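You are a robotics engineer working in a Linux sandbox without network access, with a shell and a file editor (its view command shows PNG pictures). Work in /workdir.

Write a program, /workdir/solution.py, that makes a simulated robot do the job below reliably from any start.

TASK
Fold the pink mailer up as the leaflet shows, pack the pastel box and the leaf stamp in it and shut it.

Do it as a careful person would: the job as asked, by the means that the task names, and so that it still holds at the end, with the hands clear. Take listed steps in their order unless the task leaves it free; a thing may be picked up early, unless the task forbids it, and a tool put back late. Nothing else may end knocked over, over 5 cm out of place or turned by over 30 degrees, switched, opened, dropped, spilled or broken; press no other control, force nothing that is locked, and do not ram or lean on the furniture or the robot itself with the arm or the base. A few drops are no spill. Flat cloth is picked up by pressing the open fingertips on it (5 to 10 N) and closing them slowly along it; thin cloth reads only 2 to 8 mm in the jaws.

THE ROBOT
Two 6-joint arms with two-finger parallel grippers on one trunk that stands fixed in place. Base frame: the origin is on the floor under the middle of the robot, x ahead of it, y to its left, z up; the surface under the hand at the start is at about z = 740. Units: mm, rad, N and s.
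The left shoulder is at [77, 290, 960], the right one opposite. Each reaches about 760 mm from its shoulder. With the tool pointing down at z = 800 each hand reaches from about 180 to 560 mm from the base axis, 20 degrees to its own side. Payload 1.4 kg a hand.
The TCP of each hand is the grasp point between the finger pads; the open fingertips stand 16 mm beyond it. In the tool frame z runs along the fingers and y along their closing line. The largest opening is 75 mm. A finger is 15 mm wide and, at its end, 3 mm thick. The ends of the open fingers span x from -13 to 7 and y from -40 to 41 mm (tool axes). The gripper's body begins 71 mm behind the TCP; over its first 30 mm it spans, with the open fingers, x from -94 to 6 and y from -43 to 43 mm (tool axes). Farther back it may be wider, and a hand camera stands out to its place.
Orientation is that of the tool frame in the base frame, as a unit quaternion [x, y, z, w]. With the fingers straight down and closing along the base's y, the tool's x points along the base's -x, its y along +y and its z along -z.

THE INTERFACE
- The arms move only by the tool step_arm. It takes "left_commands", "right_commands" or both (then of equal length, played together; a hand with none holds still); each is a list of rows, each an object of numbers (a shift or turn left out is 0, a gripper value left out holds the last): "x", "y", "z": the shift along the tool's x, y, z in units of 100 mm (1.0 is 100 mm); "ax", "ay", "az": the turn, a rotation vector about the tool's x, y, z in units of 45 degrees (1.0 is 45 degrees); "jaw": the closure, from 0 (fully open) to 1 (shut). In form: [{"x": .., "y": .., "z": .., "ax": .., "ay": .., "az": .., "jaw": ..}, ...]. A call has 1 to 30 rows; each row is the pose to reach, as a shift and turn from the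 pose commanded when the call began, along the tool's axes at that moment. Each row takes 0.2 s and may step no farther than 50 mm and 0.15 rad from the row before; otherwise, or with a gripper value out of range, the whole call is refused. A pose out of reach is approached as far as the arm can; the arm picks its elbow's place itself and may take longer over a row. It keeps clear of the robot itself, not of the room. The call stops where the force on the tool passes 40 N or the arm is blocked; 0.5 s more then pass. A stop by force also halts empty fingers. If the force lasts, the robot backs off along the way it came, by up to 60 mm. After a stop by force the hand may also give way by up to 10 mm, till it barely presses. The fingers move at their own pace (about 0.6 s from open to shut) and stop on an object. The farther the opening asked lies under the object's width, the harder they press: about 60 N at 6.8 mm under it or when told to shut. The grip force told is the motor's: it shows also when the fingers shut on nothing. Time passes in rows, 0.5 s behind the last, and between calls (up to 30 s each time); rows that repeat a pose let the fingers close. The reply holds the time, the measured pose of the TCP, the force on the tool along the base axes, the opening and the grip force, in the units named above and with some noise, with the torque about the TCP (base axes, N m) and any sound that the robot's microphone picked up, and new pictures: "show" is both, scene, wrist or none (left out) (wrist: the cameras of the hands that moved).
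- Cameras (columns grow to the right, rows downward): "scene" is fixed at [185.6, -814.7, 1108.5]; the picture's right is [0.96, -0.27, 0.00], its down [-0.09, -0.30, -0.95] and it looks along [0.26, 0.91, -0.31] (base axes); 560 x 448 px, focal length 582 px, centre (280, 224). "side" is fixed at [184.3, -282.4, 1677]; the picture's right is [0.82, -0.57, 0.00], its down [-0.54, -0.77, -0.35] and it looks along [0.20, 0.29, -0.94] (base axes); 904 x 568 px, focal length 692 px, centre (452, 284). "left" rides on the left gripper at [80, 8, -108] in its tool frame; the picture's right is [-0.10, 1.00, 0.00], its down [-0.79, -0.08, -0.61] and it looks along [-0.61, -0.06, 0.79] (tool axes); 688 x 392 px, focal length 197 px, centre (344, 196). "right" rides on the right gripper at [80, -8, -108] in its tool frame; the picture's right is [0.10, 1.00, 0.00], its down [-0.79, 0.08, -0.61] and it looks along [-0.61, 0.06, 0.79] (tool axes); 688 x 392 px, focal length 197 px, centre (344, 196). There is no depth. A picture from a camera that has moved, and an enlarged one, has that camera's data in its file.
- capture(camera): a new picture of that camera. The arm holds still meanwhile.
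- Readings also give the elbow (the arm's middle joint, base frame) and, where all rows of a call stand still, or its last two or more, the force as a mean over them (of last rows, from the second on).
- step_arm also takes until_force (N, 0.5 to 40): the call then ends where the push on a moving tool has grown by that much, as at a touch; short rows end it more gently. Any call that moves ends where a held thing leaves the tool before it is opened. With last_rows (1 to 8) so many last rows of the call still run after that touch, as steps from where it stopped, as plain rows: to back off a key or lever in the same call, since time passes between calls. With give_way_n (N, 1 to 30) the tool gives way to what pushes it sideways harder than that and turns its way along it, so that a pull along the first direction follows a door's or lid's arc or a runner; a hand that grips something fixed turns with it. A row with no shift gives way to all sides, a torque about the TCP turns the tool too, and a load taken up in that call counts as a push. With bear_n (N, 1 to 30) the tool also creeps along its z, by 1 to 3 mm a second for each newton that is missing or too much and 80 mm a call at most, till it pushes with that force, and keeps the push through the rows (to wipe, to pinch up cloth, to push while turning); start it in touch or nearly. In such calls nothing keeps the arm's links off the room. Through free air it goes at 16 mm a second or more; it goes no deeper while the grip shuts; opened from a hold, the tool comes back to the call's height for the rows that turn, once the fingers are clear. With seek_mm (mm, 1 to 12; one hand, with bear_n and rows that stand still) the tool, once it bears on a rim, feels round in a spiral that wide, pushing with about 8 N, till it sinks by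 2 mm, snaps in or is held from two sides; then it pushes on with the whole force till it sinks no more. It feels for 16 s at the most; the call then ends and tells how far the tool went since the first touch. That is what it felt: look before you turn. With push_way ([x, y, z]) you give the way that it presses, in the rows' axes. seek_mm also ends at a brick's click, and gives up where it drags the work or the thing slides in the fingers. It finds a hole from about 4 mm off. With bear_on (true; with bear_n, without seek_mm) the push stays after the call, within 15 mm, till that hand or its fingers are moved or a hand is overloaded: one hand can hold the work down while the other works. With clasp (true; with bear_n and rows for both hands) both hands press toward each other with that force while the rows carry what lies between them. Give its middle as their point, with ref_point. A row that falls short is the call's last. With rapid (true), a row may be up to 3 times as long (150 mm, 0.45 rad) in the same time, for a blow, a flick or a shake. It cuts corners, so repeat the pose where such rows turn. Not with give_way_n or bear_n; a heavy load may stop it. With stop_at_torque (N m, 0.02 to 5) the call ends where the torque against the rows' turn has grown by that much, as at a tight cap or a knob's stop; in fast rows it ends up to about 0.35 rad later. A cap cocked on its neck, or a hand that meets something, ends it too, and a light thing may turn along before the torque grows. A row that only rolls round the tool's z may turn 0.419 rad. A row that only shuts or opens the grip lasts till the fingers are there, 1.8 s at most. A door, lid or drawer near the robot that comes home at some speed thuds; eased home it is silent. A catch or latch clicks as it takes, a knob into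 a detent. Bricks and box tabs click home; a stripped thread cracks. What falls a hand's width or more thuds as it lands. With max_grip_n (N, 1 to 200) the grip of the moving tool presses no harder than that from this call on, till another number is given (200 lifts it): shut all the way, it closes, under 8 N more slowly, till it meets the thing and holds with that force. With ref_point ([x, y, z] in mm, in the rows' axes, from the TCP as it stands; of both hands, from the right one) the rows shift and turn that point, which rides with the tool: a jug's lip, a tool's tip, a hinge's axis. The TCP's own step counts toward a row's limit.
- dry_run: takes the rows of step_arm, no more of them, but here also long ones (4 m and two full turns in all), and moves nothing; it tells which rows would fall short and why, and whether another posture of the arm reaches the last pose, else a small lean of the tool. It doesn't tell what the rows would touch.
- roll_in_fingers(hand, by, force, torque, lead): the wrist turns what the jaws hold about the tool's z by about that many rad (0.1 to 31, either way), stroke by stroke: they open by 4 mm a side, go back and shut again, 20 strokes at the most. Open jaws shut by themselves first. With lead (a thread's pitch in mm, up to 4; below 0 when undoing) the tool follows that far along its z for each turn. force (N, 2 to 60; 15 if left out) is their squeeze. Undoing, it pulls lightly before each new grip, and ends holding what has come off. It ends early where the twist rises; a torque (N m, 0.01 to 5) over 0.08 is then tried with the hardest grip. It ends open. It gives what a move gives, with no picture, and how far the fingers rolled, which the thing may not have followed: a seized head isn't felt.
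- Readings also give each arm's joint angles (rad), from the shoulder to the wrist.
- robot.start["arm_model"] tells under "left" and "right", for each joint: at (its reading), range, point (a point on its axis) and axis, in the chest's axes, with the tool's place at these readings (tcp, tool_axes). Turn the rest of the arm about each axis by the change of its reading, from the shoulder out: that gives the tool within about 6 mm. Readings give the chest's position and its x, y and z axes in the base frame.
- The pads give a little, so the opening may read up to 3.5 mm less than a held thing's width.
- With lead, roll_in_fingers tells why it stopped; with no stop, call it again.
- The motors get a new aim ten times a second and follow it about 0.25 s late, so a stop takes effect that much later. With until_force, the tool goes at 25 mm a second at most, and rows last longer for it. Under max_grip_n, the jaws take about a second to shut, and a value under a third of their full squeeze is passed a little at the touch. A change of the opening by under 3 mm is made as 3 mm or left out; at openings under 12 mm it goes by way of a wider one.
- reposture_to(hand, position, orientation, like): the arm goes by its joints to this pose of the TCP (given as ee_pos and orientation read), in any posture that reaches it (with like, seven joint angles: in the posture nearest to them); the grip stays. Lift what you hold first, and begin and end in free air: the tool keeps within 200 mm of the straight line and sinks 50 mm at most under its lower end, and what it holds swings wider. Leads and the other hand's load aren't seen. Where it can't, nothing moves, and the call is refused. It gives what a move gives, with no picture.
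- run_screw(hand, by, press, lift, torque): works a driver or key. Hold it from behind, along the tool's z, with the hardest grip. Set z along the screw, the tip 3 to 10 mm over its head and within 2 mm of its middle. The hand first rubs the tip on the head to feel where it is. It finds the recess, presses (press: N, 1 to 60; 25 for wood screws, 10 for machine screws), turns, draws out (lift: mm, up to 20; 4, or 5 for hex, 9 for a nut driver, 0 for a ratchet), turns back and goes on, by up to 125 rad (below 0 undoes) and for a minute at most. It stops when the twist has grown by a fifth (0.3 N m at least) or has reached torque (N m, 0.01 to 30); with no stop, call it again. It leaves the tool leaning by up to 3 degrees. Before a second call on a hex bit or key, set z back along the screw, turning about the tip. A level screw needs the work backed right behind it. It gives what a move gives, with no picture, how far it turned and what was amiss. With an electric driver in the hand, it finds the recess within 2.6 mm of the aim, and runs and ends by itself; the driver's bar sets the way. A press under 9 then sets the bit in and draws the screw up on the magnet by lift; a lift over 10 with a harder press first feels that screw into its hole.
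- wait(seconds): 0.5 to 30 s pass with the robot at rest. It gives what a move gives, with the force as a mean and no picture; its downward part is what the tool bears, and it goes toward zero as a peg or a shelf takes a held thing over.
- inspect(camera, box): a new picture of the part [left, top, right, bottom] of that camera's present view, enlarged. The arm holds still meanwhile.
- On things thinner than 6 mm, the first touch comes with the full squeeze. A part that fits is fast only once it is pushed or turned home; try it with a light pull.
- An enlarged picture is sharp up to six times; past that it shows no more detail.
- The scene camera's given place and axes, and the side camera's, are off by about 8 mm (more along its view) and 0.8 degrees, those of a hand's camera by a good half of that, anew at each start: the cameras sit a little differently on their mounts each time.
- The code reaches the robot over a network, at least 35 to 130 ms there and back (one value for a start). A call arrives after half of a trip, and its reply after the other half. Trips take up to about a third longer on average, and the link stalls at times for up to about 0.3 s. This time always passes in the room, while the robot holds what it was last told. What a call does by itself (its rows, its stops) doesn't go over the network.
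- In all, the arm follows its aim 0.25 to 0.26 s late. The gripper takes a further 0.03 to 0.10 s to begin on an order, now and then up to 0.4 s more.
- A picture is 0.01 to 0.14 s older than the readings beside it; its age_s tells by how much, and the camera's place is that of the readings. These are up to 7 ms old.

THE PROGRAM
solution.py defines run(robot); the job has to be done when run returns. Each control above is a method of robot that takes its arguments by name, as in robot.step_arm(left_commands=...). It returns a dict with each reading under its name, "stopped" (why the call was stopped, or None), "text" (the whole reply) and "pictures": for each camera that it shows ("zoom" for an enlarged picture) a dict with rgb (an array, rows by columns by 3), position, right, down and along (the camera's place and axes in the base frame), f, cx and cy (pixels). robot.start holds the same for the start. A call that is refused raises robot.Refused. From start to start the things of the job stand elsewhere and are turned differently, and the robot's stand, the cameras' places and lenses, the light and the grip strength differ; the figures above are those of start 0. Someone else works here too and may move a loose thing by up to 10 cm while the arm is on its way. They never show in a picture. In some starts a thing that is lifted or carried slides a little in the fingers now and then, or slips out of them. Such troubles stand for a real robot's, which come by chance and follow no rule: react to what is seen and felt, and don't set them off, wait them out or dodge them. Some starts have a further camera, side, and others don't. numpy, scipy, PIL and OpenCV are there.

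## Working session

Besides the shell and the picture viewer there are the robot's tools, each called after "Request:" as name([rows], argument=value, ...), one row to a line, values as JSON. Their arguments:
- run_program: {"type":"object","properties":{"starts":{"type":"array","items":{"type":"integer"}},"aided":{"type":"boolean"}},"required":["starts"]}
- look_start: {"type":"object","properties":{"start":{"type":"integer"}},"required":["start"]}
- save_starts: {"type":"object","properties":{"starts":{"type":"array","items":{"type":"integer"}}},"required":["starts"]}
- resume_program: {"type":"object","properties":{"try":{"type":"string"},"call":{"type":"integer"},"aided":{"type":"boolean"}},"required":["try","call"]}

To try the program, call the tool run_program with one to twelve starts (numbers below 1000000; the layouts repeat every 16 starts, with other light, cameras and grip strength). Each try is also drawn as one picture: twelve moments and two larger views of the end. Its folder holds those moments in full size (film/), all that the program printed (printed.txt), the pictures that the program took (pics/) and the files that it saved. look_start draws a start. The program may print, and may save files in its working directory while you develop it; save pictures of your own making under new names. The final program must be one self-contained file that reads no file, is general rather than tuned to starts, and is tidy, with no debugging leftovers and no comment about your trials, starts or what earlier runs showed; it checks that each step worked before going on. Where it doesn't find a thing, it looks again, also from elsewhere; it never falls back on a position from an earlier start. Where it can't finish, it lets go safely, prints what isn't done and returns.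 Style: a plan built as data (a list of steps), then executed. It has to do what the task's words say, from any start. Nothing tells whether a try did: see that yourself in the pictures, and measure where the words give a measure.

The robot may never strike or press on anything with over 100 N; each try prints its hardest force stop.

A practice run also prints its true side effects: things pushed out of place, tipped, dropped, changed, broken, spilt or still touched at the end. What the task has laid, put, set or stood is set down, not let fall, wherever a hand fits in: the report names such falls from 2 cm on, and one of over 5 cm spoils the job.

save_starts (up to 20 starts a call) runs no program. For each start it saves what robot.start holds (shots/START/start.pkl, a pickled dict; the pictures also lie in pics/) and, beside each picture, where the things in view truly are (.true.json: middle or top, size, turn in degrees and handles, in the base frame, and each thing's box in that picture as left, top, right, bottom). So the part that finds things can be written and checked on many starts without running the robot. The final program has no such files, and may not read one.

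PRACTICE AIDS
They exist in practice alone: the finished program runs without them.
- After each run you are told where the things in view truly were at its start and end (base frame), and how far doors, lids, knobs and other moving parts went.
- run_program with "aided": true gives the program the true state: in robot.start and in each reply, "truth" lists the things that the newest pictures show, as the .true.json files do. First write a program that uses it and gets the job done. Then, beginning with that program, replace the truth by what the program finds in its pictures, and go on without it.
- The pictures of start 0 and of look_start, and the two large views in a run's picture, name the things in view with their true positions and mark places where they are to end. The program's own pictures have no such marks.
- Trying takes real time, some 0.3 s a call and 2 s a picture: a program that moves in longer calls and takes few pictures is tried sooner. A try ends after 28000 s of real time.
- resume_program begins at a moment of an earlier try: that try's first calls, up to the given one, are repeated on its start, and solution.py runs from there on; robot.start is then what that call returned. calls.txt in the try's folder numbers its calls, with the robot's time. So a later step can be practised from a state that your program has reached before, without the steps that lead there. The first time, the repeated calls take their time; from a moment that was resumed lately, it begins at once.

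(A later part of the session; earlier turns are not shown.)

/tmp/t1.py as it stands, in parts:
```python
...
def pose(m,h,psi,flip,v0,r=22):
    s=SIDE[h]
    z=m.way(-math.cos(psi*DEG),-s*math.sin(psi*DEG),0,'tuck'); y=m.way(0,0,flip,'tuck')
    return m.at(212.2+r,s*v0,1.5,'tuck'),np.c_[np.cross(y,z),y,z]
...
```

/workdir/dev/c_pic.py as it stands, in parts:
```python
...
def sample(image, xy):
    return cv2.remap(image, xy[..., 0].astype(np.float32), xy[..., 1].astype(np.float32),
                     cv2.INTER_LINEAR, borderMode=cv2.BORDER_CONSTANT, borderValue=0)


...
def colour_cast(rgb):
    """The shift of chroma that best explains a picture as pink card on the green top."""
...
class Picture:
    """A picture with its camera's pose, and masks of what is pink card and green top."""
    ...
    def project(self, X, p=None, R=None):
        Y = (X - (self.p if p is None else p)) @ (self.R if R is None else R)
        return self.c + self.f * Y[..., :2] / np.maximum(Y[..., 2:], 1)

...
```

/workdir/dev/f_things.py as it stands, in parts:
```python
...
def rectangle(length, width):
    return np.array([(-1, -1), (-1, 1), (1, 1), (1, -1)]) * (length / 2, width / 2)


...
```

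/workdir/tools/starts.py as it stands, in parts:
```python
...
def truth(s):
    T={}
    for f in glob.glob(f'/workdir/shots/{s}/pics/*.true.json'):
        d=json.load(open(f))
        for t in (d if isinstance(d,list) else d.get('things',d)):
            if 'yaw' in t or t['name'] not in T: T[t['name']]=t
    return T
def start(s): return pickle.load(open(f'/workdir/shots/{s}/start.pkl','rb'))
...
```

```bash
cd /workdir && cat dev/z_dev.py
```

```text
# ======== development harness ========
import pickle, time, os, traceback
from PIL import Image
np.set_printoptions(precision=1, suppress=True, linewidth=220)
LOG = open("log.txt", "w")
def log(*w):
    print(*[round(x, 2) if isinstance(x, float) else x for x in w], file=LOG, flush=True)
Job.note = lambda self, *w: log(f"[{self.rig.n}]", *w)
def _call(self, control, **a):
    self.n += 1
    r = getattr(self.robot, control)(**a)
    odd = [l for l in r.get('text', '').split('\n') if not l.startswith(('t:', 'left_', 'right_', 'chest', 'truth')) and 'joints allow' not in l]
    if odd and control in ('step_arm', 'reposture_to', 'wait'): log(f'[{self.n}] TEXT', ' / '.join(odd)[:500])
    return r
Rig.n = 0
DRY = False
Rig.call = _call
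def save(job, tag):
    r, job.rig.robot = job.rig.robot, None
    rep, job.rig.reply = job.rig.reply, None
    d = dict(job.__dict__); d['rig'] = dict(job.rig.__dict__); d['arms'] = {n: dict(a.__dict__) for n, a in job.arms.items()}
    for a in d['arms'].values(): a['aim'] = astuple(a['aim'])
    d.pop('last',None); d.pop('box',None); d['boxs']=(job.box.pose,job.box.folds) if hasattr(job,'box') else None
    d['rig'].pop('arms'); d['scene'] = {k: v for k, v in job.scene.__dict__.items() if k in ('p', 'R', 'f', 'c', 'rgb', 'camera')}
    pickle.dump(d, open(f"st_{tag}_{job.rig.n}.pkl", "wb"))
    job.rig.robot, job.rig.reply = r, rep
def load(robot, blob):
    import base64, zlib
    d = pickle.loads(zlib.decompress(base64.b64decode(blob)))
    job = Job.__new__(Job); job.__dict__.update(d)
    job.rig = Rig.__new__(Rig); job.rig.__dict__.update(d['rig']); job.rig.robot = robot
    job.arms = job.rig.arms = {n: Arm(n) for n in SIDE}
    for n in SIDE:
        a = d['arms'][n]; a['aim'] = Aim(*a['aim']) if 'aim' in a else Aim(*a['goal'], a['opening'], np.zeros(3), 0, False)
        job.arms[n].__dict__.update(a)
    if d.get('boxs'): job.box=Mailer(*d['boxs'])
    job.scene = Picture.__new__(Picture); job.scene.__dict__.update(d['scene'])
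    return job
SHORT = {'front wall': 'F', 'back wall': 'B', 'lid': 'L', 'tuck flap': 'T', 'front ear': 'fe', 'back ear': 'be', 'outer wall': 'o', 'wall top': 't', 'inner wall': 'i', 'lid wing': 'w'}
SEEN={}
def truth_line(r,full=False):
    out = []
    for t in r.get('truth') or []:
        n = t['name'].replace('pink mailer ', '')
        if 'now' in t:
            k=(n[0] if n.startswith(('left', 'right')) else '')+SHORT[n.replace('left ', '').replace('right ', '')]
            if abs(t['now']-SEEN.get(k,0))>(0.25 if k[1:] in ('i','t') else 0.9) or (full and abs(t['now'])>1): out.append(f"{k}={t['now']:.{1 if k[1:] in ('i','t') else 0}f}"); SEEN[k]=t['now']
        elif n == 'pink mailer':
            x=vec(*t['centre'][:2],t['yaw']+90,t['tilt'])
            if full or np.abs(x-SEEN.get('M',0)).max()>1.2: out.insert(0, 'M%.0f,%.0f,%.0f t%.0f' % tuple(x)); SEEN['M']=x
    return ' '.join(sorted(out,key=lambda x:(x[0]!='M',x)))
def ints(x): return ','.join(f'{v:.0f}' for v in x).replace('-0','0')
def local(job, name):
    o, a = placed(job.pose); return a.T @ (job.arms[name].tip()[0] - o)
def snap(job, tag, cam='scene', at=(0, 0, 40), half=150):
    """Enlarged picture of a fixed camera (or a hand's picture), saved under a tag, and the truth logged."""
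    if cam in SIDE:
        r = job.rig.call('capture', camera=cam); im = r['pictures'][cam]['rgb']
    else:
        P = job.fixed[cam]; d = job.at(*at) - P['position']; z = d @ P['along']
        x = P['cx'] + P['f'] * (d @ P['right']) / z; y = P['cy'] + P['f'] * (d @ P['down']) / z; q = half * P['f'] / z; H, W = P['shape']
        r = job.rig.call('inspect', camera=cam, box=[int(max(0, x - q)), int(max(0, y - q * H / W)), int(min(W, x + q)), int(min(H, y + q * H / W))]); im = r['pictures']['zoom']['rgb']
    Image.fromarray(im).save(f"s{job.rig.n:03d}_{tag}.jpg", quality=92)
    job.note(tag, truth_line(r,True))
def run(robot):
    if RESUME: job = load(robot, RESUME)
    else:
        job = Job(robot)
        job.fixed = {c: {**{k: np.array(v) for k, v in p.items() if k != 'rgb'}, 'shape': p['rgb'].shape[:2]} for c, p in robot.start['pictures'].items() if c not in SIDE}
    try: experiment(job)
    except Trouble as e: log('TROUBLE',getattr(job,'tag',''),e)
    except Exception: log(traceback.format_exc()[-900:])
def step(job,tag,moves,speed=3,**k):
    job.tag=tag
    r=job.rig.move(moves,speed=speed,**k)
    A=placed(job.pose)[1]; w=[]; job.last=r
    for n in moves:
        a=job.arms[n]; w+=['|',n[0].upper(),ints(flocal(job,n,a.aim.finger)),'m',ints(A.T@job.rig.miss(n)),'f',ints(A.T@a.felt())]+([f'w{a.width:.1f}'] if a.width>0.5 else [])
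    job.note(tag,truth_line(r),*w, r.get('sound') or '')
    return r
def zoom(job,tag,name='right',box=(270,130,420,215)):
    r=job.rig.call('inspect',camera=name,box=list(box)); Image.fromarray(r['pictures']['zoom']['rgb']).save(f"s{job.rig.n:03d}_{tag}.jpg",quality=92)
def fpose(p,R,op,sgn,F=None):
    """pose of the hand whose finger on side sgn (tool y) has its pad's end at p"""
    return p-R@vec(0,sgn*op/2,0),R,op,F
def flocal(job,name,sgn):
    o,a=placed(job.pose); p,R=job.arms[name].tip(); return a.T@(p+R@vec(0,sgn*job.arms[name].width/2,0)-o)
def way(job,*v): return placed(job.pose)[1]@vec(*v)
UP=vec(0,0,1)
def lever(job,h,H,o,Lr,roll,angles,grip=8,press=20,d=11,pre=(0,0),tag='',speed=3,phi=3,release=True):
    """H hinge point (u,v), o outward (u,v)"""
    g=job.rig; A=placed(job.pose)[1]; H=job.at(*H,0); o=A@vec(*o,0); k=np.cross(o,UP)
    R0=job.turned(roll,*pre); fin=-np.sign(R0[:,1]@o)
    pin=H-d*o+UP*(3+tip_depth(R0)-tip_depth(job.turned(roll)))
    def lean(a):
        e=vec(d+Lr*math.cos(a*DEG),Lr*math.sin(a*DEG)-2)
        return rot(k*math.atan2(e[1],e[0]))@R0,np.linalg.norm(e)
    g.move({h:[Aim(pin+UP*60,R0,75,finger=fin),Aim(pin+UP*6)]}); g.settle(h)
    step(job,tag+'down',{h:[Aim(pin,rot(-k*phi*DEG)@R0),Aim(push=-UP*press)]})
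    step(job,tag+'shut',{h:Aim(gap=d+Lr,shut=True)},hold=5,max_grip_n=grip)
    for a in angles:
        R,w=lean(a)
        step(job,tag+f'a{a}',{h:Aim(pin,R,w,-UP*press)},speed=speed)
        if job.arms[h].width<Lr-4: break
    if release:
        step(job,tag+'open',{h:Aim(gap=75,shut=False)},hold=3,max_grip_n=200)
        step(job,tag+'off',{h:[Aim(push=np.zeros(3)),Aim(pin+UP*70)]},speed=30)

def sync(job,r=None):
    """aided: take the mailer's state from the truth (kept in the arms' calibrated frame)"""
    r=r or job.rig.reply or job.rig.call('wait',seconds=0.5)
    if not hasattr(job,'box'): job.box=Mailer(job.pose)
    T={t['name']:t for t in r.get('truth') or []}
    if 'pink mailer' not in T: return job.box
    t=T['pink mailer']; true=vec(*t['centre'][:2],t['yaw']+90)
    piv={k:vec(*T['pink mailer '+k]['pivot'][:2]) for k in ('left inner wall','right inner wall') if 'pink mailer '+k in T}
    folds={n[12:].replace('lid wing','wing').replace(' flap','').replace('front wall','front').replace('back wall','back'):t['now'] for n,t in T.items() if 'now' in t}
    job.pose=true+vec(-2.2,1.7,0.3); job.box=Mailer(job.pose,job.box.folds|folds)
    return job.box

def about(aim,point,axis,angle,turn=None):
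    Q=rot(axis*angle*DEG); T=Q if turn is None else rot(axis*turn*DEG)
    return Aim(point+Q@(aim.p-point),T@aim.R)
Z=np.zeros(3)
def look(job): return job.box if DRY else sync(job)
def hold(job,h):
    b=job.box; s=SIDE[h]; R=b.turned(-s*90,0,-s*35)
    step(job,'hold',{h:[Aim(b.at(0,s*140,130),R,60,Z,0),Aim(b.at(0,s*45,100)),Aim(b.at(0,s*45,15)),Aim(b.at(0,s*45,7)),Aim(push=-UP*18)]},speed=25)
def unhold(job,h):
    b=job.box; s=SIDE[h]
    job.rig.move({h:[Aim(push=Z),Aim(b.at(0,s*55,100)),Aim(b.at(-10,s*190,120)),Aim(b.at(-10,s*200,130),b.turned(0,10,-s*25))]})
def ears(job,h):
    s=SIDE[h]; g=job.rig
    T={'back':([0,0,15,45,65,78],[-15,-12,12,20,20,25],[42,42,46,40,32,24]),'front':([60,60,60,60,70,78],[28,26,18,10,0,-8],[15,20,30,33,28,22])}
    for wall,k in (('back',1),('front',-1)):
        name=f'{h} {wall} ear'; b=look(job)
        def at(e,f=1.3):
            m=b.folded({name:e}); I=lambda x: np.interp(e,[-25,15,55,90,125,155],x); ro,ah,l=map(I,T[wall])
            return Aim(m.at(k*(51.6+13),s*(85+38),-5,name),b.turned(s*ro,ah,-s*l),0,m.way(0,0,f,name),0)
        a=at(min(b.folds[name],0)-20,0)
        step(job,name,{h:[Aim(a.p+b.way(0,s*60,70),a.R,0),Aim(a.p+b.way(0,s*35,5)),a]},speed=30)
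        job.box=b.folded({name:55})
        step(job,'fold',{h:[at(e) for e in (-10,15,35,55)]},speed=8)
        job.box=b.folded({name:155})
        step(job,'fold',{h:[at(e) for e in (75,90,110,125,140,155)]},speed=8,hold=12)
        job.box=b.folded({name:88})
        a=at(75,0)
        step(job,'ret',{h:[at(125,0),at(100,0),a,Aim(a.p+b.way(0,s*70,60))]},speed=14)
def leave(job,h):
    """up and out to the side"""
    b=job.box; s=SIDE[h]; p=b.axes.T@(job.arms[h].aim.p-b.origin)
    job.rig.move({h:[Aim(push=Z),Aim(b.at(p[0],p[1]+s*15,100)),Aim(b.at(-15,s*195,115),finger=0),Aim(b.at(-15,s*200,120),b.turned(0,20,-s*25))]})
def hold_strip(job,h):
    b=job.box; s=SIDE[h]
    step(job,'holdS',{h:[Aim(b.at(-5,s*160,80),b.turned(s*90,0,-s*22),68,Z,0),Aim(b.at(-5,s*141,20)),Aim(b.at(-5,s*141,6)),Aim(push=-UP*22)]},speed=25)
def hold_floor(job,h):
    b=job.box; s=SIDE[h]; R=b.turned(-s*90,8,-s*27)
    step(job,'holdF',{h:[Aim(b.at(-5,s*190,120),R,24,Z,0),Aim(b.at(0,s*45,100)),Aim(b.at(0,s*33,20)),Aim(b.at(0,s*33,7)),Aim(push=-UP*16)]},speed=25)
def rod(job,h,a,f=1):
    b=job.box; s=SIDE[h]; I=lambda *x: np.interp(a,[50,70,90,110,135],x); m=b.folded({'back':a})
    return Aim(m.at(51.6+I(105,115,130,130,120),s*I(70,55,10,-20,-20),-I(10,7,5,4,4),'back'),b.turned(0,I(8,0,0,5,10),-s*I(66,60,42,25,15)),0,m.way(0,0,1,'back')*I(1,2,2,2,2)*f)
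def nudge(job,h):
    b=job.box; s=SIDE[h]
    def at(a,f=0,off=4):
        m=b.folded({'front':a}); return Aim(m.at(-(51.6+45),s*65,-off,'front'),b.turned(s*70,8,-s*25),0,m.way(0,0,1,'front')*f)
    a=at(50)
    step(job,'nudgeF',{h:[Aim(a.p+b.way(0,s*90,40),a.R),Aim(a.p+b.way(0,s*40,0)),a,at(75,1),at(93,3)]},speed=20)
    step(job,'ret',{h:[a,Aim(a.p+b.way(0,s*130,50))]},speed=20)
    a=rod(job,h,55,0)
    step(job,'nudgeB',{h:[Aim(b.at(20,s*200,100),a.R),Aim(a.p+b.way(0,s*110,0)),a,rod(job,h,70,0.3),rod(job,h,82,.5),rod(job,h,92,.7)]},speed=20)
    step(job,'ret',{h:[rod(job,h,70,0),a,Aim(a.p+b.way(0,s*110,0)),Aim(b.at(20,s*200,100))]},speed=20)
def pinch_strip(job,h):
    b=job.box; s=SIDE[h]; g=job.rig; arm=job.arms[h]
    pin=b.at(-24,s*143,3.5)
    def lean(a):
        e=vec(13+59.6*math.cos(a*DEG),59.6*math.sin(a*DEG)-2)
        return rot(b.way(s,0,0)*math.atan2(e[1],e[0]))@b.turned(0,14,0),np.linalg.norm(e)
    R,w=lean(-1); fin=-np.sign(R[:,1]@b.way(0,s,0))
    g.move({h:[Aim(pin+b.way(0,s*20,80),R,75,finger=fin),Aim(pin+UP*8)]}); g.settle(h)
    step(job,'down',{h:[Aim(pin+b.way(0,s*2,0),R,75),Aim(push=-UP*12)]},speed=4)
    step(job,'shut',{h:Aim(pin,gap=w,shut=True)},hold=5,max_grip_n=7)
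    step(job,'press',{h:Aim(push=-UP*20)})
    step(job,f'lean',{h:[Aim(pin,*lean(a)) for a in (15,28,38)]},speed=4,hold=12)
    step(job,'open',{h:[Aim(gap=75,shut=False),Aim(),Aim(push=Z),Aim(pin+b.way(0,s*30,60),b.turned(0,14,0))]},max_grip_n=200,speed=12)
def lift_strip(job,h,C=4,top=42):
    b=job.box; s=SIDE[h]; g=job.rig; wall=h+' inner wall'
    R=b.turned(0,6,-s*12); fin=np.sign(R[:,1]@b.way(0,s,0))
    def edge(a,out=0,c=C):
        m=b.folded({h+' outer wall':a})
        return Aim(m.at(-24,s*(215.7+out),1.0,wall),push=m.way(0,-s*c,np.clip(a/5,0,1)*1.0,wall))
    p=edge(0,10).p
    g.move({h:[Aim(p+UP*80,R,60,Z,fin),Aim(p+UP*10)]})
    step(job,'down',{h:Aim(p-UP,push=-UP*4)},speed=5)
    step(job,'edge',{h:Aim(edge(0).p-UP,push=edge(0).push-UP*3)},speed=3,hold=1)
    for a in (5,15,28,top):
        job.box=b.folded({h+' outer wall':a})
        step(job,f'a{a}',{h:edge(a)},speed=5)
    g.call('wait',seconds=2)
    step(job,'off',{h:[edge(25,0,1),edge(15,20,0)]},speed=10)
def roll_strip(job,h):
    g=job.rig; b=job.box; s=SIDE[h]; wall=h+' inner wall'; far=HAND[-s]
    def state(o,w):
        t=np.interp(w,[0,30,60,90,120,160,180],[0,15,42,65,78,79,75])
        return b.folded({h+' outer wall':o,h+' wall top':t,wall:w-t})
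    def at(o,w,rho,lam,f=1,off=2.5,u=-16,ahead=20):
        m=state(o,w)
        return Aim(m.at(u,s*(156.1+rho),-off,wall),b.turned(0,ahead,-s*lam),0,m.way(0,0,f,wall),0)
    a=at(0,0,85,52,f=0,off=-8); c=at(0,0,48,52,f=0,off=-8)
    step(job,'hook',{h:[Aim(a.p+UP*20,a.R,0,Z,0),a,c]},speed=10)
    job.box=state(90,90)
    step(job,'raise',{h:[at(*x) for x in [(25,10,45,52),(50,15,42,50),(75,15,36,45),(89,25,30,45,1.5),(89,58,25,42,2.5),(90,88,22,40,4)]]},speed=8)
    a=at(90,88,50,-36,0,off=3,u=-14)
    g.move({far:[Aim(push=Z),Aim(b.at(-5,-s*40,60)),Aim(b.at(-14,-s*40,100),a.R,0),Aim(a.p+UP*15)]})
    step(job,'take',{far:[a,at(90,105,49,-36,2,u=-14)]},speed=5)
    R=b.turned(0,20,-s*48); top=b.at(-14,s*82,66.5)
    step(job,'cap',{h:[Aim(job.arms[h].aim.p+UP*8,push=Z),Aim(top+UP*8,R),Aim(top,push=-UP*6)]},speed=5)
    job.box=state(90,160)
    step(job,'w160',{far:[at(90,w,48,-36,2.4,u=-8) for w in (125,145,160)]},speed=6)
    save(job,'w160')
    seat(job,h)
def seat(job,h):
    g=job.rig; b=job.box; s=SIDE[h]; far=HAND[-s]; top=b.at(-32,s*76,66.5)
    R=job.arms[far].aim.R; low=-np.sign(R[:,1]@b.way(0,s,0)); foot=b.at(-6,s*51,5.5)
    step(job,'foot',{far:[Aim(foot+UP*4,R,0,b.way(0,s*1,-1),low),Aim(foot,push=b.way(0,s*1,-6)),Aim(push=-UP*20)]},speed=4,hold=1)
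    step(job,'ease',{h:[Aim(job.arms[h].aim.p+UP*8,push=Z),Aim(top+UP*7,b.turned(0,11,-s*58))]},speed=8)
    job.box=b.folded({h+' inner wall':100})
    step(job,f'gap',{far:[Aim(foot,gap=x) for x in (12,17,22,27,32,37,42)]},hold=2)
    step(job,'press',{h:[Aim(top,push=-UP*4),Aim(push=-UP*26)]},hold=1)
    w=job.arms[far].width
    step(job,'relax',{far:[Aim(gap=w-8)]},hold=5,max_grip_n=3)
    step(job,'foff',{far:[Aim(foot,gap=12),Aim(push=Z),Aim(gap=0,finger=0),Aim(b.at(-14,0,50)),Aim(b.at(-14,-s*40,100))]},speed=15,max_grip_n=200)
    job.box=b.folded({h+' wall top':78,h+' inner wall':101})
    step(job,'noff',{h:[Aim(push=Z),Aim(top+b.way(0,s*20,25))]},speed=10,hold=2)
def click(job,h):
    b=look(job); s=SIDE[h]
    top=b.at(-15,s*82,66.5); R=b.turned(0,20,-s*45)
    step(job,'over',{h:[Aim(top+b.way(0,s*30,40),R,0,Z,0),Aim(top+UP*7)]},speed=20)
    for f in (14,22,30):
        step(job,f'press{f}',{h:[Aim(top,push=-UP*f)]},hold=2)
    job.box=b.folded({h+' wall top':90,h+' inner wall':90})
    step(job,'noff',{h:[Aim(push=Z),Aim(top+b.way(0,s*20,25))]},speed=10,hold=2)

def back_up(job):
    g=job.rig; b=look(job); V=b.way(0,1,0)
    R=b.turned(-90,0,-35); foot=b.at(-51.6,50,3+tip_depth(R)+1)
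    g.move({'left':[Aim(foot+vec(0,0,100)+b.way(-10,0,0),R,36,finger=0),Aim(foot+b.way(0,0,6))]})
    step(job,'shut',{'left':[Aim(foot),Aim(gap=3,shut=True)]},hold=5,max_grip_n=40)
    step(job,'pin',{'right':[Aim(b.at(85,-70,70),b.turned(90,-5,36),0),Aim(b.at(76,-50,11),b.turned(90,-17,36)),Aim(b.at(74,-50,6),push=-UP*16)]},speed=25)
    hinge=b.at(51.6,0,1.5); a0=Aim(foot,R)
    arc=lambda *A: [about(a0,hinge,V,a,a*0.12) for a in A]
    step(job,'lift',{'left':arc(15,30,45,60)},speed=10)
    step(job,'lift',{'left':arc(75,90,105)},speed=10)
    snap(job,'lift',half=220)
    g.call('wait',seconds=6)
    step(job,'ease',{'left':arc(90,75,62)},speed=10)
    step(job,'off',{'right':[Aim(push=Z),Aim(b.at(100,-110,70),b.turned(70,0,45)),Aim(b.at(110,-220,120),b.turned(0,8,55))]},speed=30)
    step(job,'lower',{'left':arc(45,30,15,0)+[Aim(push=-UP*8)]},speed=10)
    ax=b.at(-51.6,0,1.5)
    step(job,'lean',{'left':[about(a0,ax,V,a) for a in (20,35,44)]},speed=6,hold=12)
    step(job,'back',{'left':about(a0,ax,V,-20)},speed=8)
    step(job,'up',{'left':[Aim(gap=36,shut=False),Aim(),Aim(push=Z),Aim(b.at(-85,75,100))]},speed=25,max_grip_n=200); b=look(job)
    if DRY: job.box=b=b.folded({'back':55,'front':65})
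    g.move({'left':Aim(b.at(-30,190,120),b.turned(0,10,-25))})
    hold_strip(job,'left'); b=look(job)
    save(job,'b55')
    over_walls(job)
def over_walls(job):
    g=job.rig; b=job.box
    def at(a,f=1,out=0):
        I=lambda *x: np.interp(a,[45,70,85,100,112,122,145],x); m=b.folded({'back':a})
        return Aim(m.at(51.6+I(155,155,150,115,70,46,44),-45-out,-I(22,12,7,6,6,5,3),'back'),b.turned(0,I(8,0,-5,-5,0,0,0),I(66,62,58,52,46,42,30)),0,m.way(0,0,1,'back')*f*I(.5,1,1.2,1.6,2.5,4,4))
    a=at(45,0,120)
    step(job,'rod',{'right':[a,at(45,0)]},speed=20)
    for x in (58,70,85,100,112,122,132):
        job.box=b.folded({'back':x})
        step(job,f'a{x}',{'right':at(x)},speed=10)
    job.box=b.folded({'back':145})
    step(job,'over',{'right':Aim(at(145).p,at(145).R,push=b.way(-4,0,-13))},speed=4,hold=2)
    snap(job,'over',half=200)
    g.call('wait',seconds=8)
    job.box=b.folded({'back':85})
    def low(a,f,out=0):
        m=b.folded({'back':a}); return Aim(m.at(51.6+46,-45-out,-6,'back'),b.turned(0,-5,45),0,m.way(0,0,f,'back'))
    step(job,'ret',{'right':[at(135,1),at(122,.6),low(100,1),low(85,0),low(68,0),low(68,0,130)]},speed=14)
    b=look(job)
    def face(a,f=1):
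        I=lambda *x: np.interp(a,[40,90,120,145],x); m=b.folded({'front':a})
        return Aim(m.at(-51.6-44,-50,-I(6,3,3,3),'front'),b.turned(90,I(12,8,12,14),15),0,m.way(0,0,1,'front')*f*I(0,3,4,4))
    a=face(40,0)
    step(job,'F',{'right':[Aim(b.at(20,-200,130)),Aim(a.p+b.way(-10,-30,80),a.R),a]},speed=25)
    step(job,'F130',{'right':[face(x) for x in (60,75,90,110,130)]},speed=8)
    job.box=b.folded({'front':145})
    step(job,'over',{'right':Aim(face(145).p,push=b.way(6,0,-17))},speed=4,hold=2)
    g.call('wait',seconds=8)
    job.box=b.folded({'front':85})
    step(job,'ret',{'right':[face(135),face(120,.6),face(100,.2),face(85,0),face(65,0),Aim(face(65).p+UP*50),Aim(b.at(-60,-150,110))]},speed=14)
    look(job); save(job,'fb')
def side_wall(job,h):
    g=job.rig; s=SIDE[h]; b=look(job)
    g.move({h:Aim(b.at(-15,s*220,120),b.turned(0,10,-s*25))})
    lift_strip(job,h); job.box=job.box.folded({h+' outer wall':14}); look(job)
    roll_strip(job,h)
    leave(job,h); leave(job,HAND[-s]); look(job)
def hold_front(job,h):
    b=job.box; s=SIDE[h]; R=b.turned(-s*90,0,-s*42); p=b.at(-51.6,s*44,42); back=-R[:,2]
    step(job,'holdW',{h:[Aim(p+back*85+b.way(-10,s*40,0),R,26,Z,0),Aim(p+back*50),Aim(p)]},speed=25)
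    step(job,'grip',{h:[Aim(gap=3,shut=True),Aim(),Aim(),Aim(push=-UP*8)]},hold=1,max_grip_n=40)
def unhold_front(job,h):
    b=job.box; s=SIDE[h]; a=job.arms[h].aim
    step(job,'let',{h:[Aim(push=Z),Aim(gap=26,shut=False),Aim(),Aim(a.p-a.R[:,2]*55),Aim(b.at(-50,s*190,120),b.turned(-s*20,15,-s*30))]},speed=25,max_grip_n=200)
def wing(job,h):
    s=SIDE[h]; g=job.rig; name=h+' wing'; b=look(job)
    def at(e,f=2.3):
        I=lambda *x: np.interp(e,[-25,15,55,90,125,170],x); m=b.folded({name:e,'lid':b.folds['lid']+I(0,6,8,4,-1,-4)*min(f,1)})
        return Aim(m.at(152,s*(77+I(40,40,41,40,39,38)),-I(8,6,4,4,4,4),name),b.turned(s*I(28,28,28,30,40,58),I(18,20,22,25,34,42),-s*I(66,63,60,56,48,36)),0,m.way(0,0,f,name),0)
    a=at(-25,0)
    step(job,name,{h:[Aim(a.p+b.way(0,s*70,30),a.R,0),a]},speed=30)
    job.box=b.folded({name:55})
    step(job,'fold',{h:[at(e) for e in (-5,15,35,55)]},speed=8)
    job.box=b.folded({name:125})
    step(job,'fold',{h:[at(e) for e in (75,90,110,125)]},speed=8)
    job.box=b.folded({name:165})
    step(job,'fold',{h:[at(e) for e in (140,155,168)]},speed=8,hold=12)
    snap(job,name,at=(20,0,90),half=170)
    job.box=b.folded({name:90})
    a=at(75,0)
    step(job,'ret',{h:[at(140,0),at(120,0),at(100,0),a,Aim(a.p+b.way(0,s*70,30))]},speed=14)
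def tuck(job,h):
    s=SIDE[h]; g=job.rig; b=look(job); psi=40*DEG
    def at(L,T,r=24):
        m=b.folded({'lid':L,'tuck':T}); z=m.way(-math.cos(psi),-s*math.sin(psi),0,'tuck'); y=m.way(0,0,-s,'tuck')
        return Aim(m.at(212.2+r,s*10,1.5,'tuck'),np.c_[np.cross(y,z),y,z])
    L0=b.folds['lid']; a=at(L0,0)
    step(job,'tuck',{h:[Aim(b.at(20,s*170,240),a.R,44,Z,0),at(L0,0,75),a]},speed=30)
    step(job,'grip',{h:Aim(gap=3,shut=True)},hold=4,max_grip_n=40)
    for L,T in ((-25,35),(-45,70),(-60,105),(-65,140)):
        job.box=b.folded({'lid':L,'tuck':T})
        step(job,f'T{T}',{h:[at(L*.5+L0*.5,T-17.5),at(L,T)]},speed=10); L0=L
    snap(job,'tuck',at=(50,0,90),half=200)
    g.call('wait',seconds=3)
    job.box=b.folded({'lid':-20,'tuck':75})
    step(job,'unw',{h:[at(-58,118),at(-45,95),at(-30,80),at(-15,75)]},speed=12)
    step(job,'let',{h:[Aim(gap=36,shut=False),Aim(),at(-15,75,85),Aim(b.at(-40,s*160,200),b.turned(s*20,15,-s*30))]},speed=25,max_grip_n=200)

def hold_top(job,h):
    b=job.box; s=SIDE[h]; R=b.turned(0,8,-s*45); p=b.at(12,s*85.5,66.5)
    step(job,'holdT',{h:[Aim(p+b.way(0,s*50,35),R,0,Z,0,False),Aim(p+UP*7),Aim(p,push=-UP*4),Aim(push=-UP*18)]},speed=20)
def close(job,h):
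    b=look(job); s=SIDE[h]; g=job.rig; v=-s*35; L0=b.folds['lid']; T0=b.folds['tuck']
    def hand(al): return b.axes@ry(-al*DEG)@attitude(-s*90,0,-s*12)
    up=np.sign(hand(0)[:,1]@b.way(1,0,0))
    def behind(L,al,a,f=1.6,gap=75):
        m=b.folded({'lid':L}); off=max(0,a*math.sin((al-L)*DEG))
        return Aim(m.at(212.2-a,v,-0.5-off,'lid'),hand(al),gap,m.way(0,0,f,'lid'),up)
    def pinch(L,T,a,r):
        m=b.folded({'lid':L,'tuck':T}); P=m.at(212.2-a,v,-0.5,'lid'); d=b.axes.T@(P-m.at(212.2+r,v,-0.5,'tuck'))
        return Aim(P,hand(math.degrees(math.atan2(d[2],d[0]))),np.linalg.norm(d),m.way(0,0,2.3,'lid')+m.way(0,0,np.clip((T-T0)/3,0,5),'tuck'),up)
    a=behind(L0-5,8,22,0)
    step(job,'over',{h:[Aim(b.at(20,s*120,230),a.R,75,Z,up),Aim(a.p+UP*70),a]},speed=25)
    job.box=b.folded({'lid':15})
    step(job,'L15',{h:[behind(L,8,22) for L in (L0*.5,0,15)]},speed=8)
    job.box=b.folded({'lid':47})
    step(job,'L47',{h:[behind(30,4,20),behind(47,-2,18)]},speed=6)
    snap(job,'L47',at=(0,0,70),half=150)
    step(job,'pinch',{h:[pinch(47,T0-4,20,34)]},speed=6,hold=2)
    job.box=b.folded({'lid':47,'tuck':122})
    step(job,'T122',{h:[pinch(47,95,22,31),pinch(47,110,23,30),pinch(47,122,24,30)]},speed=4)
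    snap(job,'T122',at=(0,0,70),half=150)
    job.box=b.folded({'lid':72,'tuck':107})
    step(job,'L72',{h:[pinch(58,118,24,30),pinch(66,112,24,29),pinch(72,107,24,28)]},speed=4)
    snap(job,'L72',at=(0,0,70),half=150)
    job.box=b.folded({'lid':90,'tuck':90})
    step(job,'L90',{h:[behind(73,25,24,3,50),behind(82,15,24,4,55),behind(90,8,24,6,55)]},speed=4,hold=3)
    step(job,'off',{h:[Aim(push=Z),Aim(b.at(-26,v,110)),Aim(b.at(-40,s*150,130))]},speed=20)
```

```bash
cd /workdir && cat ex/17.py; echo ------; cat ex/18.py | head -60; echo -----; cat ex/37.py; echo ----; cat ex/43.py; echo ----; cat build.py; cat lg; echo ----; cat tools/dry.py; echo ---; cat tools/shape.py; cat tools/lib.py tools/starts.py tools/show.py
```

```text
def experiment(job):
    g=job.rig; at=job.at; T=job.turned; W=lambda *v: way(job,*v); h='right'; v=-40; arm=job.arms[h]
    job.pose=job.pose+vec(-2,1,0)
    g.move({'left':[Aim(push=np.zeros(3)),Aim(at(20,80,80)),job.rest_pose('left')]})
    pin=at(-45,v,3)
    g.move({h:[Aim(at(-45,v,70),T(90,0,0),75,finger=-1),Aim(pin+UP*6)]})
    for k in range(5):
        step(job,'down',{h:[Aim(pin,T(90,3,0)),Aim(push=-UP*10)]},speed=6)
        step(job,'shut',{h:Aim(gap=69,shut=True)},hold=6,max_grip_n=7); job.note(flocal(job,h,-1))
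        step(job,'lean',{h:[Aim(push=-UP*16),Aim(pin,T(90,-20,0),arm.width)]},speed=6,max_grip_n=12); job.note(flocal(job,h,-1))
        if arm.width>10: step(job,'lean',{h:Aim(pin,T(90,-42,0),arm.width)},speed=6); job.note(flocal(job,h,-1))
        else: step(job,'lean',{h:Aim(pin,T(90,-35,0),arm.width)},speed=6,max_grip_n=40); job.note(flocal(job,h,-1))
        w=arm.width
        step(job,'open',{h:[Aim(gap=75,shut=False),Aim(push=np.zeros(3)),Aim(pin+UP*4+W(3,0,0),T(90,0,0),75)]},speed=8,max_grip_n=200)
        save(job,f'c{k}')
        if w<10: break
    r=g.call('wait',seconds=10); job.note('wait',truth_line(r))
    save(job,'up')
------
def experiment(job):
    g=job.rig; at=job.at; T=job.turned; W=lambda *v: way(job,*v); h='right'; v=-65; arm=job.arms[h]
    job.pose=job.pose+vec(-1,1,0.5)
    step(job,'up',{h:[Aim(at(-45,v,80)),Aim(at(-100,v,80),T(90,0,10),0,finger=0),Aim(at(-100,v,40))]},speed=20)
    g.move({'left':[Aim(at(80,60,60),T(-90,10,-30),66),Aim(at(80,60,10))]})
    step(job,'hold',{'left':[Aim(at(80,60,5),T(-90,0,-30)),Aim(push=W(0,0,-20))]},speed=6)
    save(job,'hold')
    def face(a,r=40,k=1):
        c,s=math.cos(a*DEG),math.sin(a*DEG)
        return Aim(at(-51.6-r*c-4*s,v,1.5+r*s-4*c),push=W(s,0,c)*k*np.clip((a-60)/60,0,1)*4)
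    for a in (75,90,105,120,135,150,165,178):
        step(job,f'a{a}',{h:[face(a)]},speed=4)
    step(job,'back',{h:[face(150,k=.6),face(120,k=.3),face(90,k=0),face(60,k=0)]},speed=8)
    snap(job,'end')
    save(job,'up')
-----
def experiment(job):
    back_up(job)
----
def experiment(job):
    g=job.rig; b=look(job)
    hold_front(job,'right')
    wing(job,'left')
    unhold_front(job,'right'); look(job)
    g.move({'left':Aim(b.at(-40,190,130),b.turned(-30,10,-30))})
    hold_front(job,'left')
    wing(job,'right')
    tuck(job,'right')
    unhold_front(job,'left')
    look(job); snap(job,'pre',at=(20,0,90),half=200)
    save(job,'pre')
    hold_top(job,'left')
    close(job,'right')
    leave(job,'left')
    g.call('wait',seconds=10); snap(job,'end')
----
#!/usr/bin/env python3
"""build.py experiment.py [state.pkl]"""
import sys,glob,base64,zlib
src=''.join(open(f).read() for f in sorted(glob.glob('dev/[a-y]_*.py')))
blob=repr(base64.b64encode(zlib.compress(open(sys.argv[2],'rb').read())).decode()) if len(sys.argv)>2 else 'None'
open('solution.py','w').write(src+open('dev/z_dev.py').read()+open(sys.argv[1]).read()+f'\nRESUME={blob}\n')
compile(open('solution.py').read(),'s','exec')
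#!/bin/bash
d=$(ls -d runs/* | sort | tail -1); cut -c1-${1:-200} $d/log.txt | sed -E 's/\[ +/[/g; s/  +/ /g' ; echo $d
----
"""Runs solution.py (with RESUME state) on a kinematic mock; prints clearances per tagged step. args: -v"""
import os,sys,numpy as np
sys.path.append('/workdir/tools'); from shape import *
from scipy.spatial import cKDTree
os.makedirs('/tmp/dry',exist_ok=True); src=open('/workdir/solution.py').read(); os.chdir('/tmp/dry')
import types; M=types.ModuleType('sol'); sys.modules['sol']=M; exec(src,M.__dict__)
class Mock:
    start=None
    def __init__(s): s.job=None
    def reply(s,**k):
        r=dict(stopped=None,text='',truth=[])
        for n,a in s.job.arms.items():
            r[n+'_joint angles']=np.insert(a.wanted+a.way*M.PLAY,2,0); r[n+'_gripper_width']=a.aim.gap; r[n+'_ft_force']=-a.aim.push; r[n+'_gripper_force']=0
        r.update(k); return r
    def step_arm(s,**k): return s.reply()
    reposture_to=wait=dry_run=step_arm
    def pic(s,c):
        a=s.job.arms.get(c)
        if a: p,R=M.forward(a.side,a.wanted); p,R=p+R@M.LENS[c][0],R@M.LENS[c][1]
        else: p,R=s.job.scene.p,s.job.scene.R
        return dict(rgb=np.zeros((392,688,3),np.uint8),position=p,right=R[:,0],down=R[:,1],along=R[:,2],f=197,cx=344,cy=196)
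    def capture(s,camera): return s.reply(pictures={camera:s.pic(camera)})
    def inspect(s,camera,box): return s.reply(pictures={'zoom':s.pic(camera)})
m=Mock(); job=M.load(m,M.RESUME); m.job=job; M.DRY=True
REC={n:[] for n in M.SIDE}; cmd=M.Arm.command; mv=M.Rig.move; V='-v' in sys.argv; LAST={}
def command(a,aim):
    r=cmd(a,aim); REC[a.name].append((aim,a.wanted)); return r
M.Arm.command=command
def geo(n,aim,q):
    H=hand_points(aim.gap); return H,aim.middle()+H@aim.R.T,*arm_balls(M,M.SIDE[n],q)
def move(g,paths,*a,**k):
    for n in REC: REC[n].clear()
    r=mv(g,paths,*a,**k); N=max(map(len,REC.values())); hh=bm=tb=999; room=(9,)
    for i in sorted(set(range(0,N,2))|{N-1}):
        G={}
        for n in REC:
            aim,q=REC[n][i] if REC[n] else (g.arms[n].aim,g.arms[n].wanted); G[n]=H,P,C,R=geo(n,aim,q)
            if REC[n]:
                bm=min(bm,beam(P).min(),(beam(C)-R)[:3].min()); tb=min(tb,P[H[:,2]<-25,2].min()-740,(C[:,2]-R).min()-740)
                mg=np.minimum(q-M.JOINT_LOW,M.JOINT_HIGH-q); mg[2]=min(mg[2],q[2]-.4); room=min(room,(round(mg.min(),2),n[0]+str(mg.argmin()+1)))
        (_,P,C,R),(_,P2,C2,R2)=G.values(); t,t2=cKDTree(P),cKDTree(P2)
        hh=min(hh,t.query(P2)[0].min(),(t.query(C2)[0]-R2).min(),(t2.query(C)[0]-R).min(),(np.linalg.norm(C[:,None]-C2,axis=-1)-R[:,None]-R2).min())
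    near=''
    if hasattr(job,'box'):
        for n in REC:
            H,P,C,R=G[n]; far=H[:,2]<-20; pg=panel_gap(M,job.box,P[far]); items=' '.join(f"{n[0]}:{p.replace('right ','r').replace('left ','l')}={d:.0f}@d{-H[far][k][2]:.0f}" for p,(d,k) in pg.items() if d<4 and (-H[far][k][2]>30 or n not in paths))
            items+=' '.join(f' {n[0]}W:{p}={d-50:.0f}' for p,(d,k) in panel_gap(M,job.box,C[:3]).items() if d<60)
            if n in paths or items!=LAST.get(n): near+=items+' '
            LAST[n]=items
        near=near.strip()
    if V or hh<30 or bm<15 or tb<10 or room[0]<0.05 or near:
        print(f"{g.n} {getattr(job,'tag','')}: room {float(room[0])} {room[1]} hands {hh:.0f} beam {bm:.0f} table {tb:.0f} {near}")
    return r
M.Rig.move=move
try: M.experiment(job); print('dry ok',job.rig.n)
except Exception:
    import traceback; print(traceback.format_exc()[-500:]); print(getattr(job,'tag','')); sys.exit(1)
---
import numpy as np
Dd=[0,9,21,30,39,48,56,62,78]; XM=[-5,-13,-23,-32,-41,-54,-72,-94,-94]
def hand_points(gap):
    P=[]
    for d in list(range(0,30,3))+list(range(30,88,6)):
        xm=np.interp(d,Dd,XM); t=np.interp(d,[0,15,30,45,60,78],[2.5,5,9.5,16,21,24])
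        for x in np.linspace(xm,6,max(3,int((6-xm)/7))):
            tt=t*np.interp(x,[-94,-10],[0.55,1])
            for s in (-1,1): P+=[(x,s*gap/2,-d),(x,s*(gap/2+tt),-d)]
    for d in (87,102):
        P+=[(x,y,-d) for x in np.linspace(-94,6,11) for y in np.linspace(-43,43,9)]
    P+=[(x,y,-122) for x in (-92,-75) for y in (-30,0,30)]
    P+=[(-44+29*np.cos(a),29*np.sin(a),-d) for a in np.arange(12)*np.pi/6 for d in range(110,200,15)]
    P+=[(x,0,-138) for x in range(-10,80,8)]+[(86+x,y,-137+z) for x,z in ((14,0),(-14,0),(0,14),(0,-14)) for y in (-18,0,18)]
    return np.array(P,float)
def arm_balls(M,side,q):
    """centres and radii"""
    T=M.rz(-side*q[0]); b=np.array([60,300*side,960.]); s=np.array([20,0,0.]); e=s+M.ry(q[1])@[0,0,264]; w=e+M.ry(q[1]+q[2])@[-60,0,245]
    c=w+M.ry(q[1]+q[2]+q[3])@[0,0,73.5]; e2=e+M.ry(q[1]+q[2])@[-60,0,40]
    C=[c,(c+w)/2,w]+[e2+(w-e2)*t for t in (0.2,.4,.6,.8)]
    return b+np.array(C)@T.T, np.array([45,45,42,35,35,35,35.])
def beam(P):
    d=np.c_[np.maximum(P[:,0]-150,0),np.maximum(np.maximum(P[:,2]-895,840-P[:,2]),0)]
    return np.hypot(*d.T)
def panel_gap(M,m,P,skip=()):
    """least distance from points to each panel"""
    import cv2
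    out={}
    for n,(par,h,o,poly) in M.PANELS.items():
        if n in skip: continue
        t,A=m.frame(n); Q=(P-t)@A; poly=np.array(poly); a=poly; b=np.roll(poly,-1,0); ab=b-a
        w=Q[:,None,:2]-a; tt=np.clip((w*ab).sum(-1)/((ab*ab).sum(-1)+1e-9),0,1); d=np.linalg.norm(w-tt[...,None]*ab,axis=-1).min(1)
        ins=(((a[:,1]>Q[:,None,1])!=(b[:,1]>Q[:,None,1]))&(Q[:,None,0]<a[:,0]+ab[:,0]*(Q[:,None,1]-a[:,1])/(ab[:,1]+1e-12))).sum(1)%2==1
        d[ins]=0; D=np.hypot(d,np.abs(Q[:,2]-1.5))-1.5; k=D.argmin(); out[n]=(D[k],k)
    return out
import glob
exec(''.join(open(f).read() for f in sorted(glob.glob('/workdir/dev/[a-y]_*.py'))))
np.set_printoptions(precision=2, suppress=True, linewidth=200)
import json,glob,pickle,numpy as np
def truth(s):
    T={}
    for f in glob.glob(f'/workdir/shots/{s}/pics/*.true.json'):
        d=json.load(open(f))
        for t in (d if isinstance(d,list) else d.get('things',d)):
            if 'yaw' in t or t['name'] not in T: T[t['name']]=t
    return T
def start(s): return pickle.load(open(f'/workdir/shots/{s}/start.pkl','rb'))
LAY=[(389,-2,20),(324,-104,-22),(435,-46,25),(375,-65,-5),(253,-47,-23),(475,0,36),(271,-161,-39),(358,-120,-27),(404,-44,-5),(373,29,-20),(381,-99,19),(477,-16,32),(442,13,30),(480,21,-37),(316,75,-11),(387,-31,21)]
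import sys,glob,os
sys.path.append('tools'); from mont import mont
# show.py [cols] [width] [pattern] [rundir]
cols=int(sys.argv[1]) if len(sys.argv)>1 else 4; w=int(sys.argv[2]) if len(sys.argv)>2 else 400
pat=sys.argv[3] if len(sys.argv)>3 else 's*.jpg'
d=sys.argv[4] if len(sys.argv)>4 else max(glob.glob('runs/*'),key=lambda x:int(os.path.basename(x).split('_')[0]))
F=sorted(f for p in pat.split(',') for f in glob.glob(d+'/'+p))
mont(F,'v/a.png',cols,w,[os.path.basename(f) for f in F]); print(d,len(F))
```

View /workdir/start0/pics/000_scene.png

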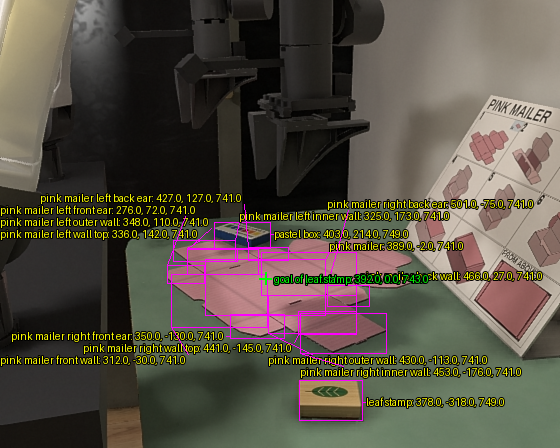

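View /workdir/start0/pics/000_side.png

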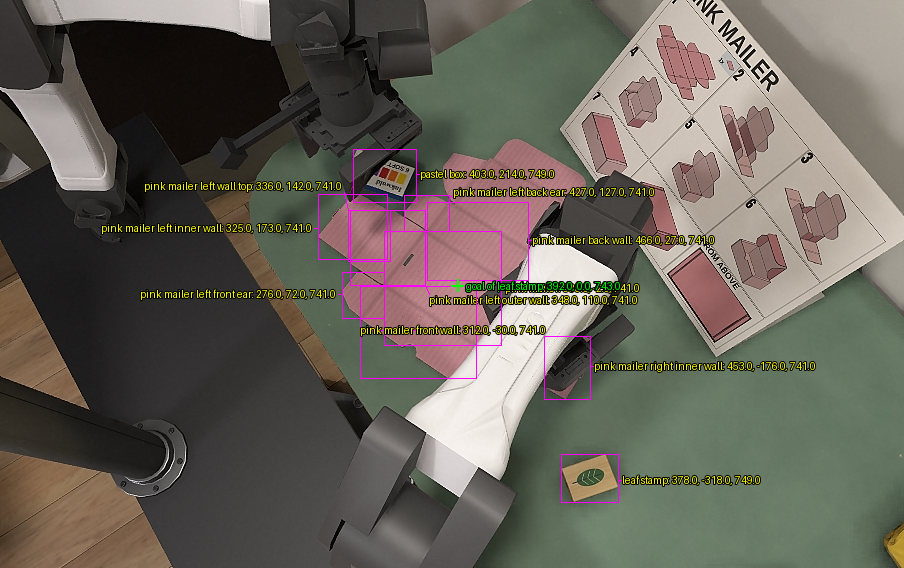

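```bash
cd /workdir && cat > tools/layouts.py <<'EOF'
import sys; sys.path.append('/workdir/tools')
from lib import *; from starts import *
tiles=[]
for s in range(16):
    T=truth(s); S=0.42
    im=np.full((300,400,3),255,np.uint8)
    def P(xy): xy=np.array(xy,float); return np.int32(np.c_[200-xy[...,1].ravel()*S,300-(xy[...,0].ravel()-100)*S])
    st=start(s); pics=[Picture(d,colour_cast(d['rgb']),c) for c,d in st['pictures'].items()]
    yy,xx=np.mgrid[0:300,0:400]; X=np.stack([100+(300-yy)/S,(200-xx)/S,np.full(xx.shape,740.)],-1)
    for p in pics:
        ok=(X-p.p)@p.R[:,2]>5; g=sample(p.green.astype(np.float32),np.clip(p.project(X),-9,3000))*ok>0.5
        im[g]=(200,240,200)
    m=T['pink mailer']; pose=vec(*m['centre'][:2],m['yaw']+90); pose[2]=(pose[2]+90)%180-90
    cv2.polylines(im,[P(OUTLINE@rz(pose[2]*DEG)[:2,:2].T+pose[:2])],True,(160,80,230),1)
    out=f"{s} M{pose.round()}"
    for n in SIZES:
        t=T[n]; cv2.fillPoly(im,[P(rectangle(*t['size'][:2])@rz(t['yaw']*DEG)[:2,:2].T+t['centre'][:2])],(200,80,0) if 'past' in n else (0,140,200))
        out+=f" {n[:4]} {np.round(t['centre'][:2])} yaw{t['yaw']:.0f} loc {np.round((np.array(t['centre'][:2])-pose[:2])@rz(pose[2]*DEG)[:2,:2])} rel{(t['yaw']-pose[2]+90)%180-90:.0f}"
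    print(out, [ (k,np.round(v['centre'][:2])) for k,v in T.items() if not k.startswith('pink') and k not in SIZES and 'centre' in v])
    for y in (300,-300): cv2.circle(im,tuple(int(v) for v in P([60,y])[0]),int(496*S),(180,180,180),1)
    cv2.putText(im,str(s),(4,16),0,0.5,(0,0,0)); cv2.rectangle(im,(0,0),(399,299),(0,0,0)); tiles.append(im)
cv2.imwrite('v/a.png',np.vstack([np.hstack(tiles[i:i+4]) for i in range(0,16,4)]))
EOF
python3 tools/layouts.py
```

```text
0 M[389.  -2.  20.] past [403. 214.] yaw124 loc [ 87. 198.] rel-76 leaf [ 378. -318.] yaw-18 loc [-118. -293.] rel-38 []
1 M[ 324. -104.  -22.] past [292. 233.] yaw-56 loc [-156.  300.] rel-34 leaf [ 366. -348.] yaw-19 loc [ 130. -210.] rel3 []
2 M[435. -46.  25.] past [500. 301.] yaw-116 loc [206. 287.] rel39 leaf [ 542. -297.] yaw-4 loc [  -9. -273.] rel-29 []
3 M[375. -65.  -5.] past [371. 290.] yaw-29 loc [-35. 353.] rel-24 leaf [ 412. -328.] yaw-77 loc [  60. -259.] rel-72 []
4 M[253. -47. -23.] past [300. 261.] yaw-157 loc [-77. 302.] rel46 leaf [ 315. -364.] yaw52 loc [ 181. -268.] rel75 []
5 M[475.   0.  36.] past [535. 397.] yaw-69 loc [282. 286.] rel75 leaf [ 515. -195.] yaw-39 loc [ -82. -181.] rel-75 [('yellow t-shirt', array([ 572., -473.]))]
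6 M[ 271. -161.  -39.] past [322. 187.] yaw-80 loc [-179.  303.] rel-41 leaf [ 374. -430.] yaw-163 loc [ 249. -144.] rel56 []
7 M[ 358. -120.  -27.] past [412. 232.] yaw66 loc [-112.  338.] rel-87 leaf [ 380. -402.] yaw-27 loc [ 148. -241.] rel0 [('yellow t-shirt', array([ 422., -623.]))]
8 M[404. -44.  -5.] past [470. 231.] yaw173 loc [ 42. 280.] rel-2 leaf [ 451. -342.] yaw173 loc [  73. -293.] rel-2 []
9 M[373.  29. -20.] past [479. 321.] yaw-139 loc [ -0. 311.] rel61 leaf [ 497. -303.] yaw50 loc [ 230. -270.] rel70 []
10 M[381. -99.  19.] past [464. 224.] yaw102 loc [184. 278.] rel83 leaf [ 415. -385.] yaw61 loc [ -61. -281.] rel42 [('yellow t-shirt', array([ 472., -623.]))]
11 M[477. -16.  32.] past [500. 221.] yaw154 loc [145. 189.] rel-58 leaf [ 511. -395.] yaw-20 loc [-172. -339.] rel-52 [('yellow t-shirt', array([ 522., -623.]))]
12 M[442.  13.  30.] past [514. 311.] yaw-84 loc [211. 222.] rel66 leaf [ 540. -353.] yaw123 loc [ -98. -366.] rel-87 [('yellow t-shirt', array([ 522., -573.]))]
13 M[480.  21. -37.] past [537. 380.] yaw-165 loc [-171.  321.] rel52 leaf [ 479. -209.] yaw-104 loc [ 138. -184.] rel-67 []
14 M[316.  75. -11.] past [353. 379.] yaw86 loc [-22. 305.] rel-83 leaf [ 362. -282.] yaw-84 loc [ 113. -342.] rel-73 []
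15 M[387. -31.  21.] past [442. 305.] yaw-114 loc [172. 294.] rel45 leaf [ 400. -322.] yaw-44 loc [ -92. -276.] rel-65 [('yellow t-shirt', array([ 472., -573.]))]
```

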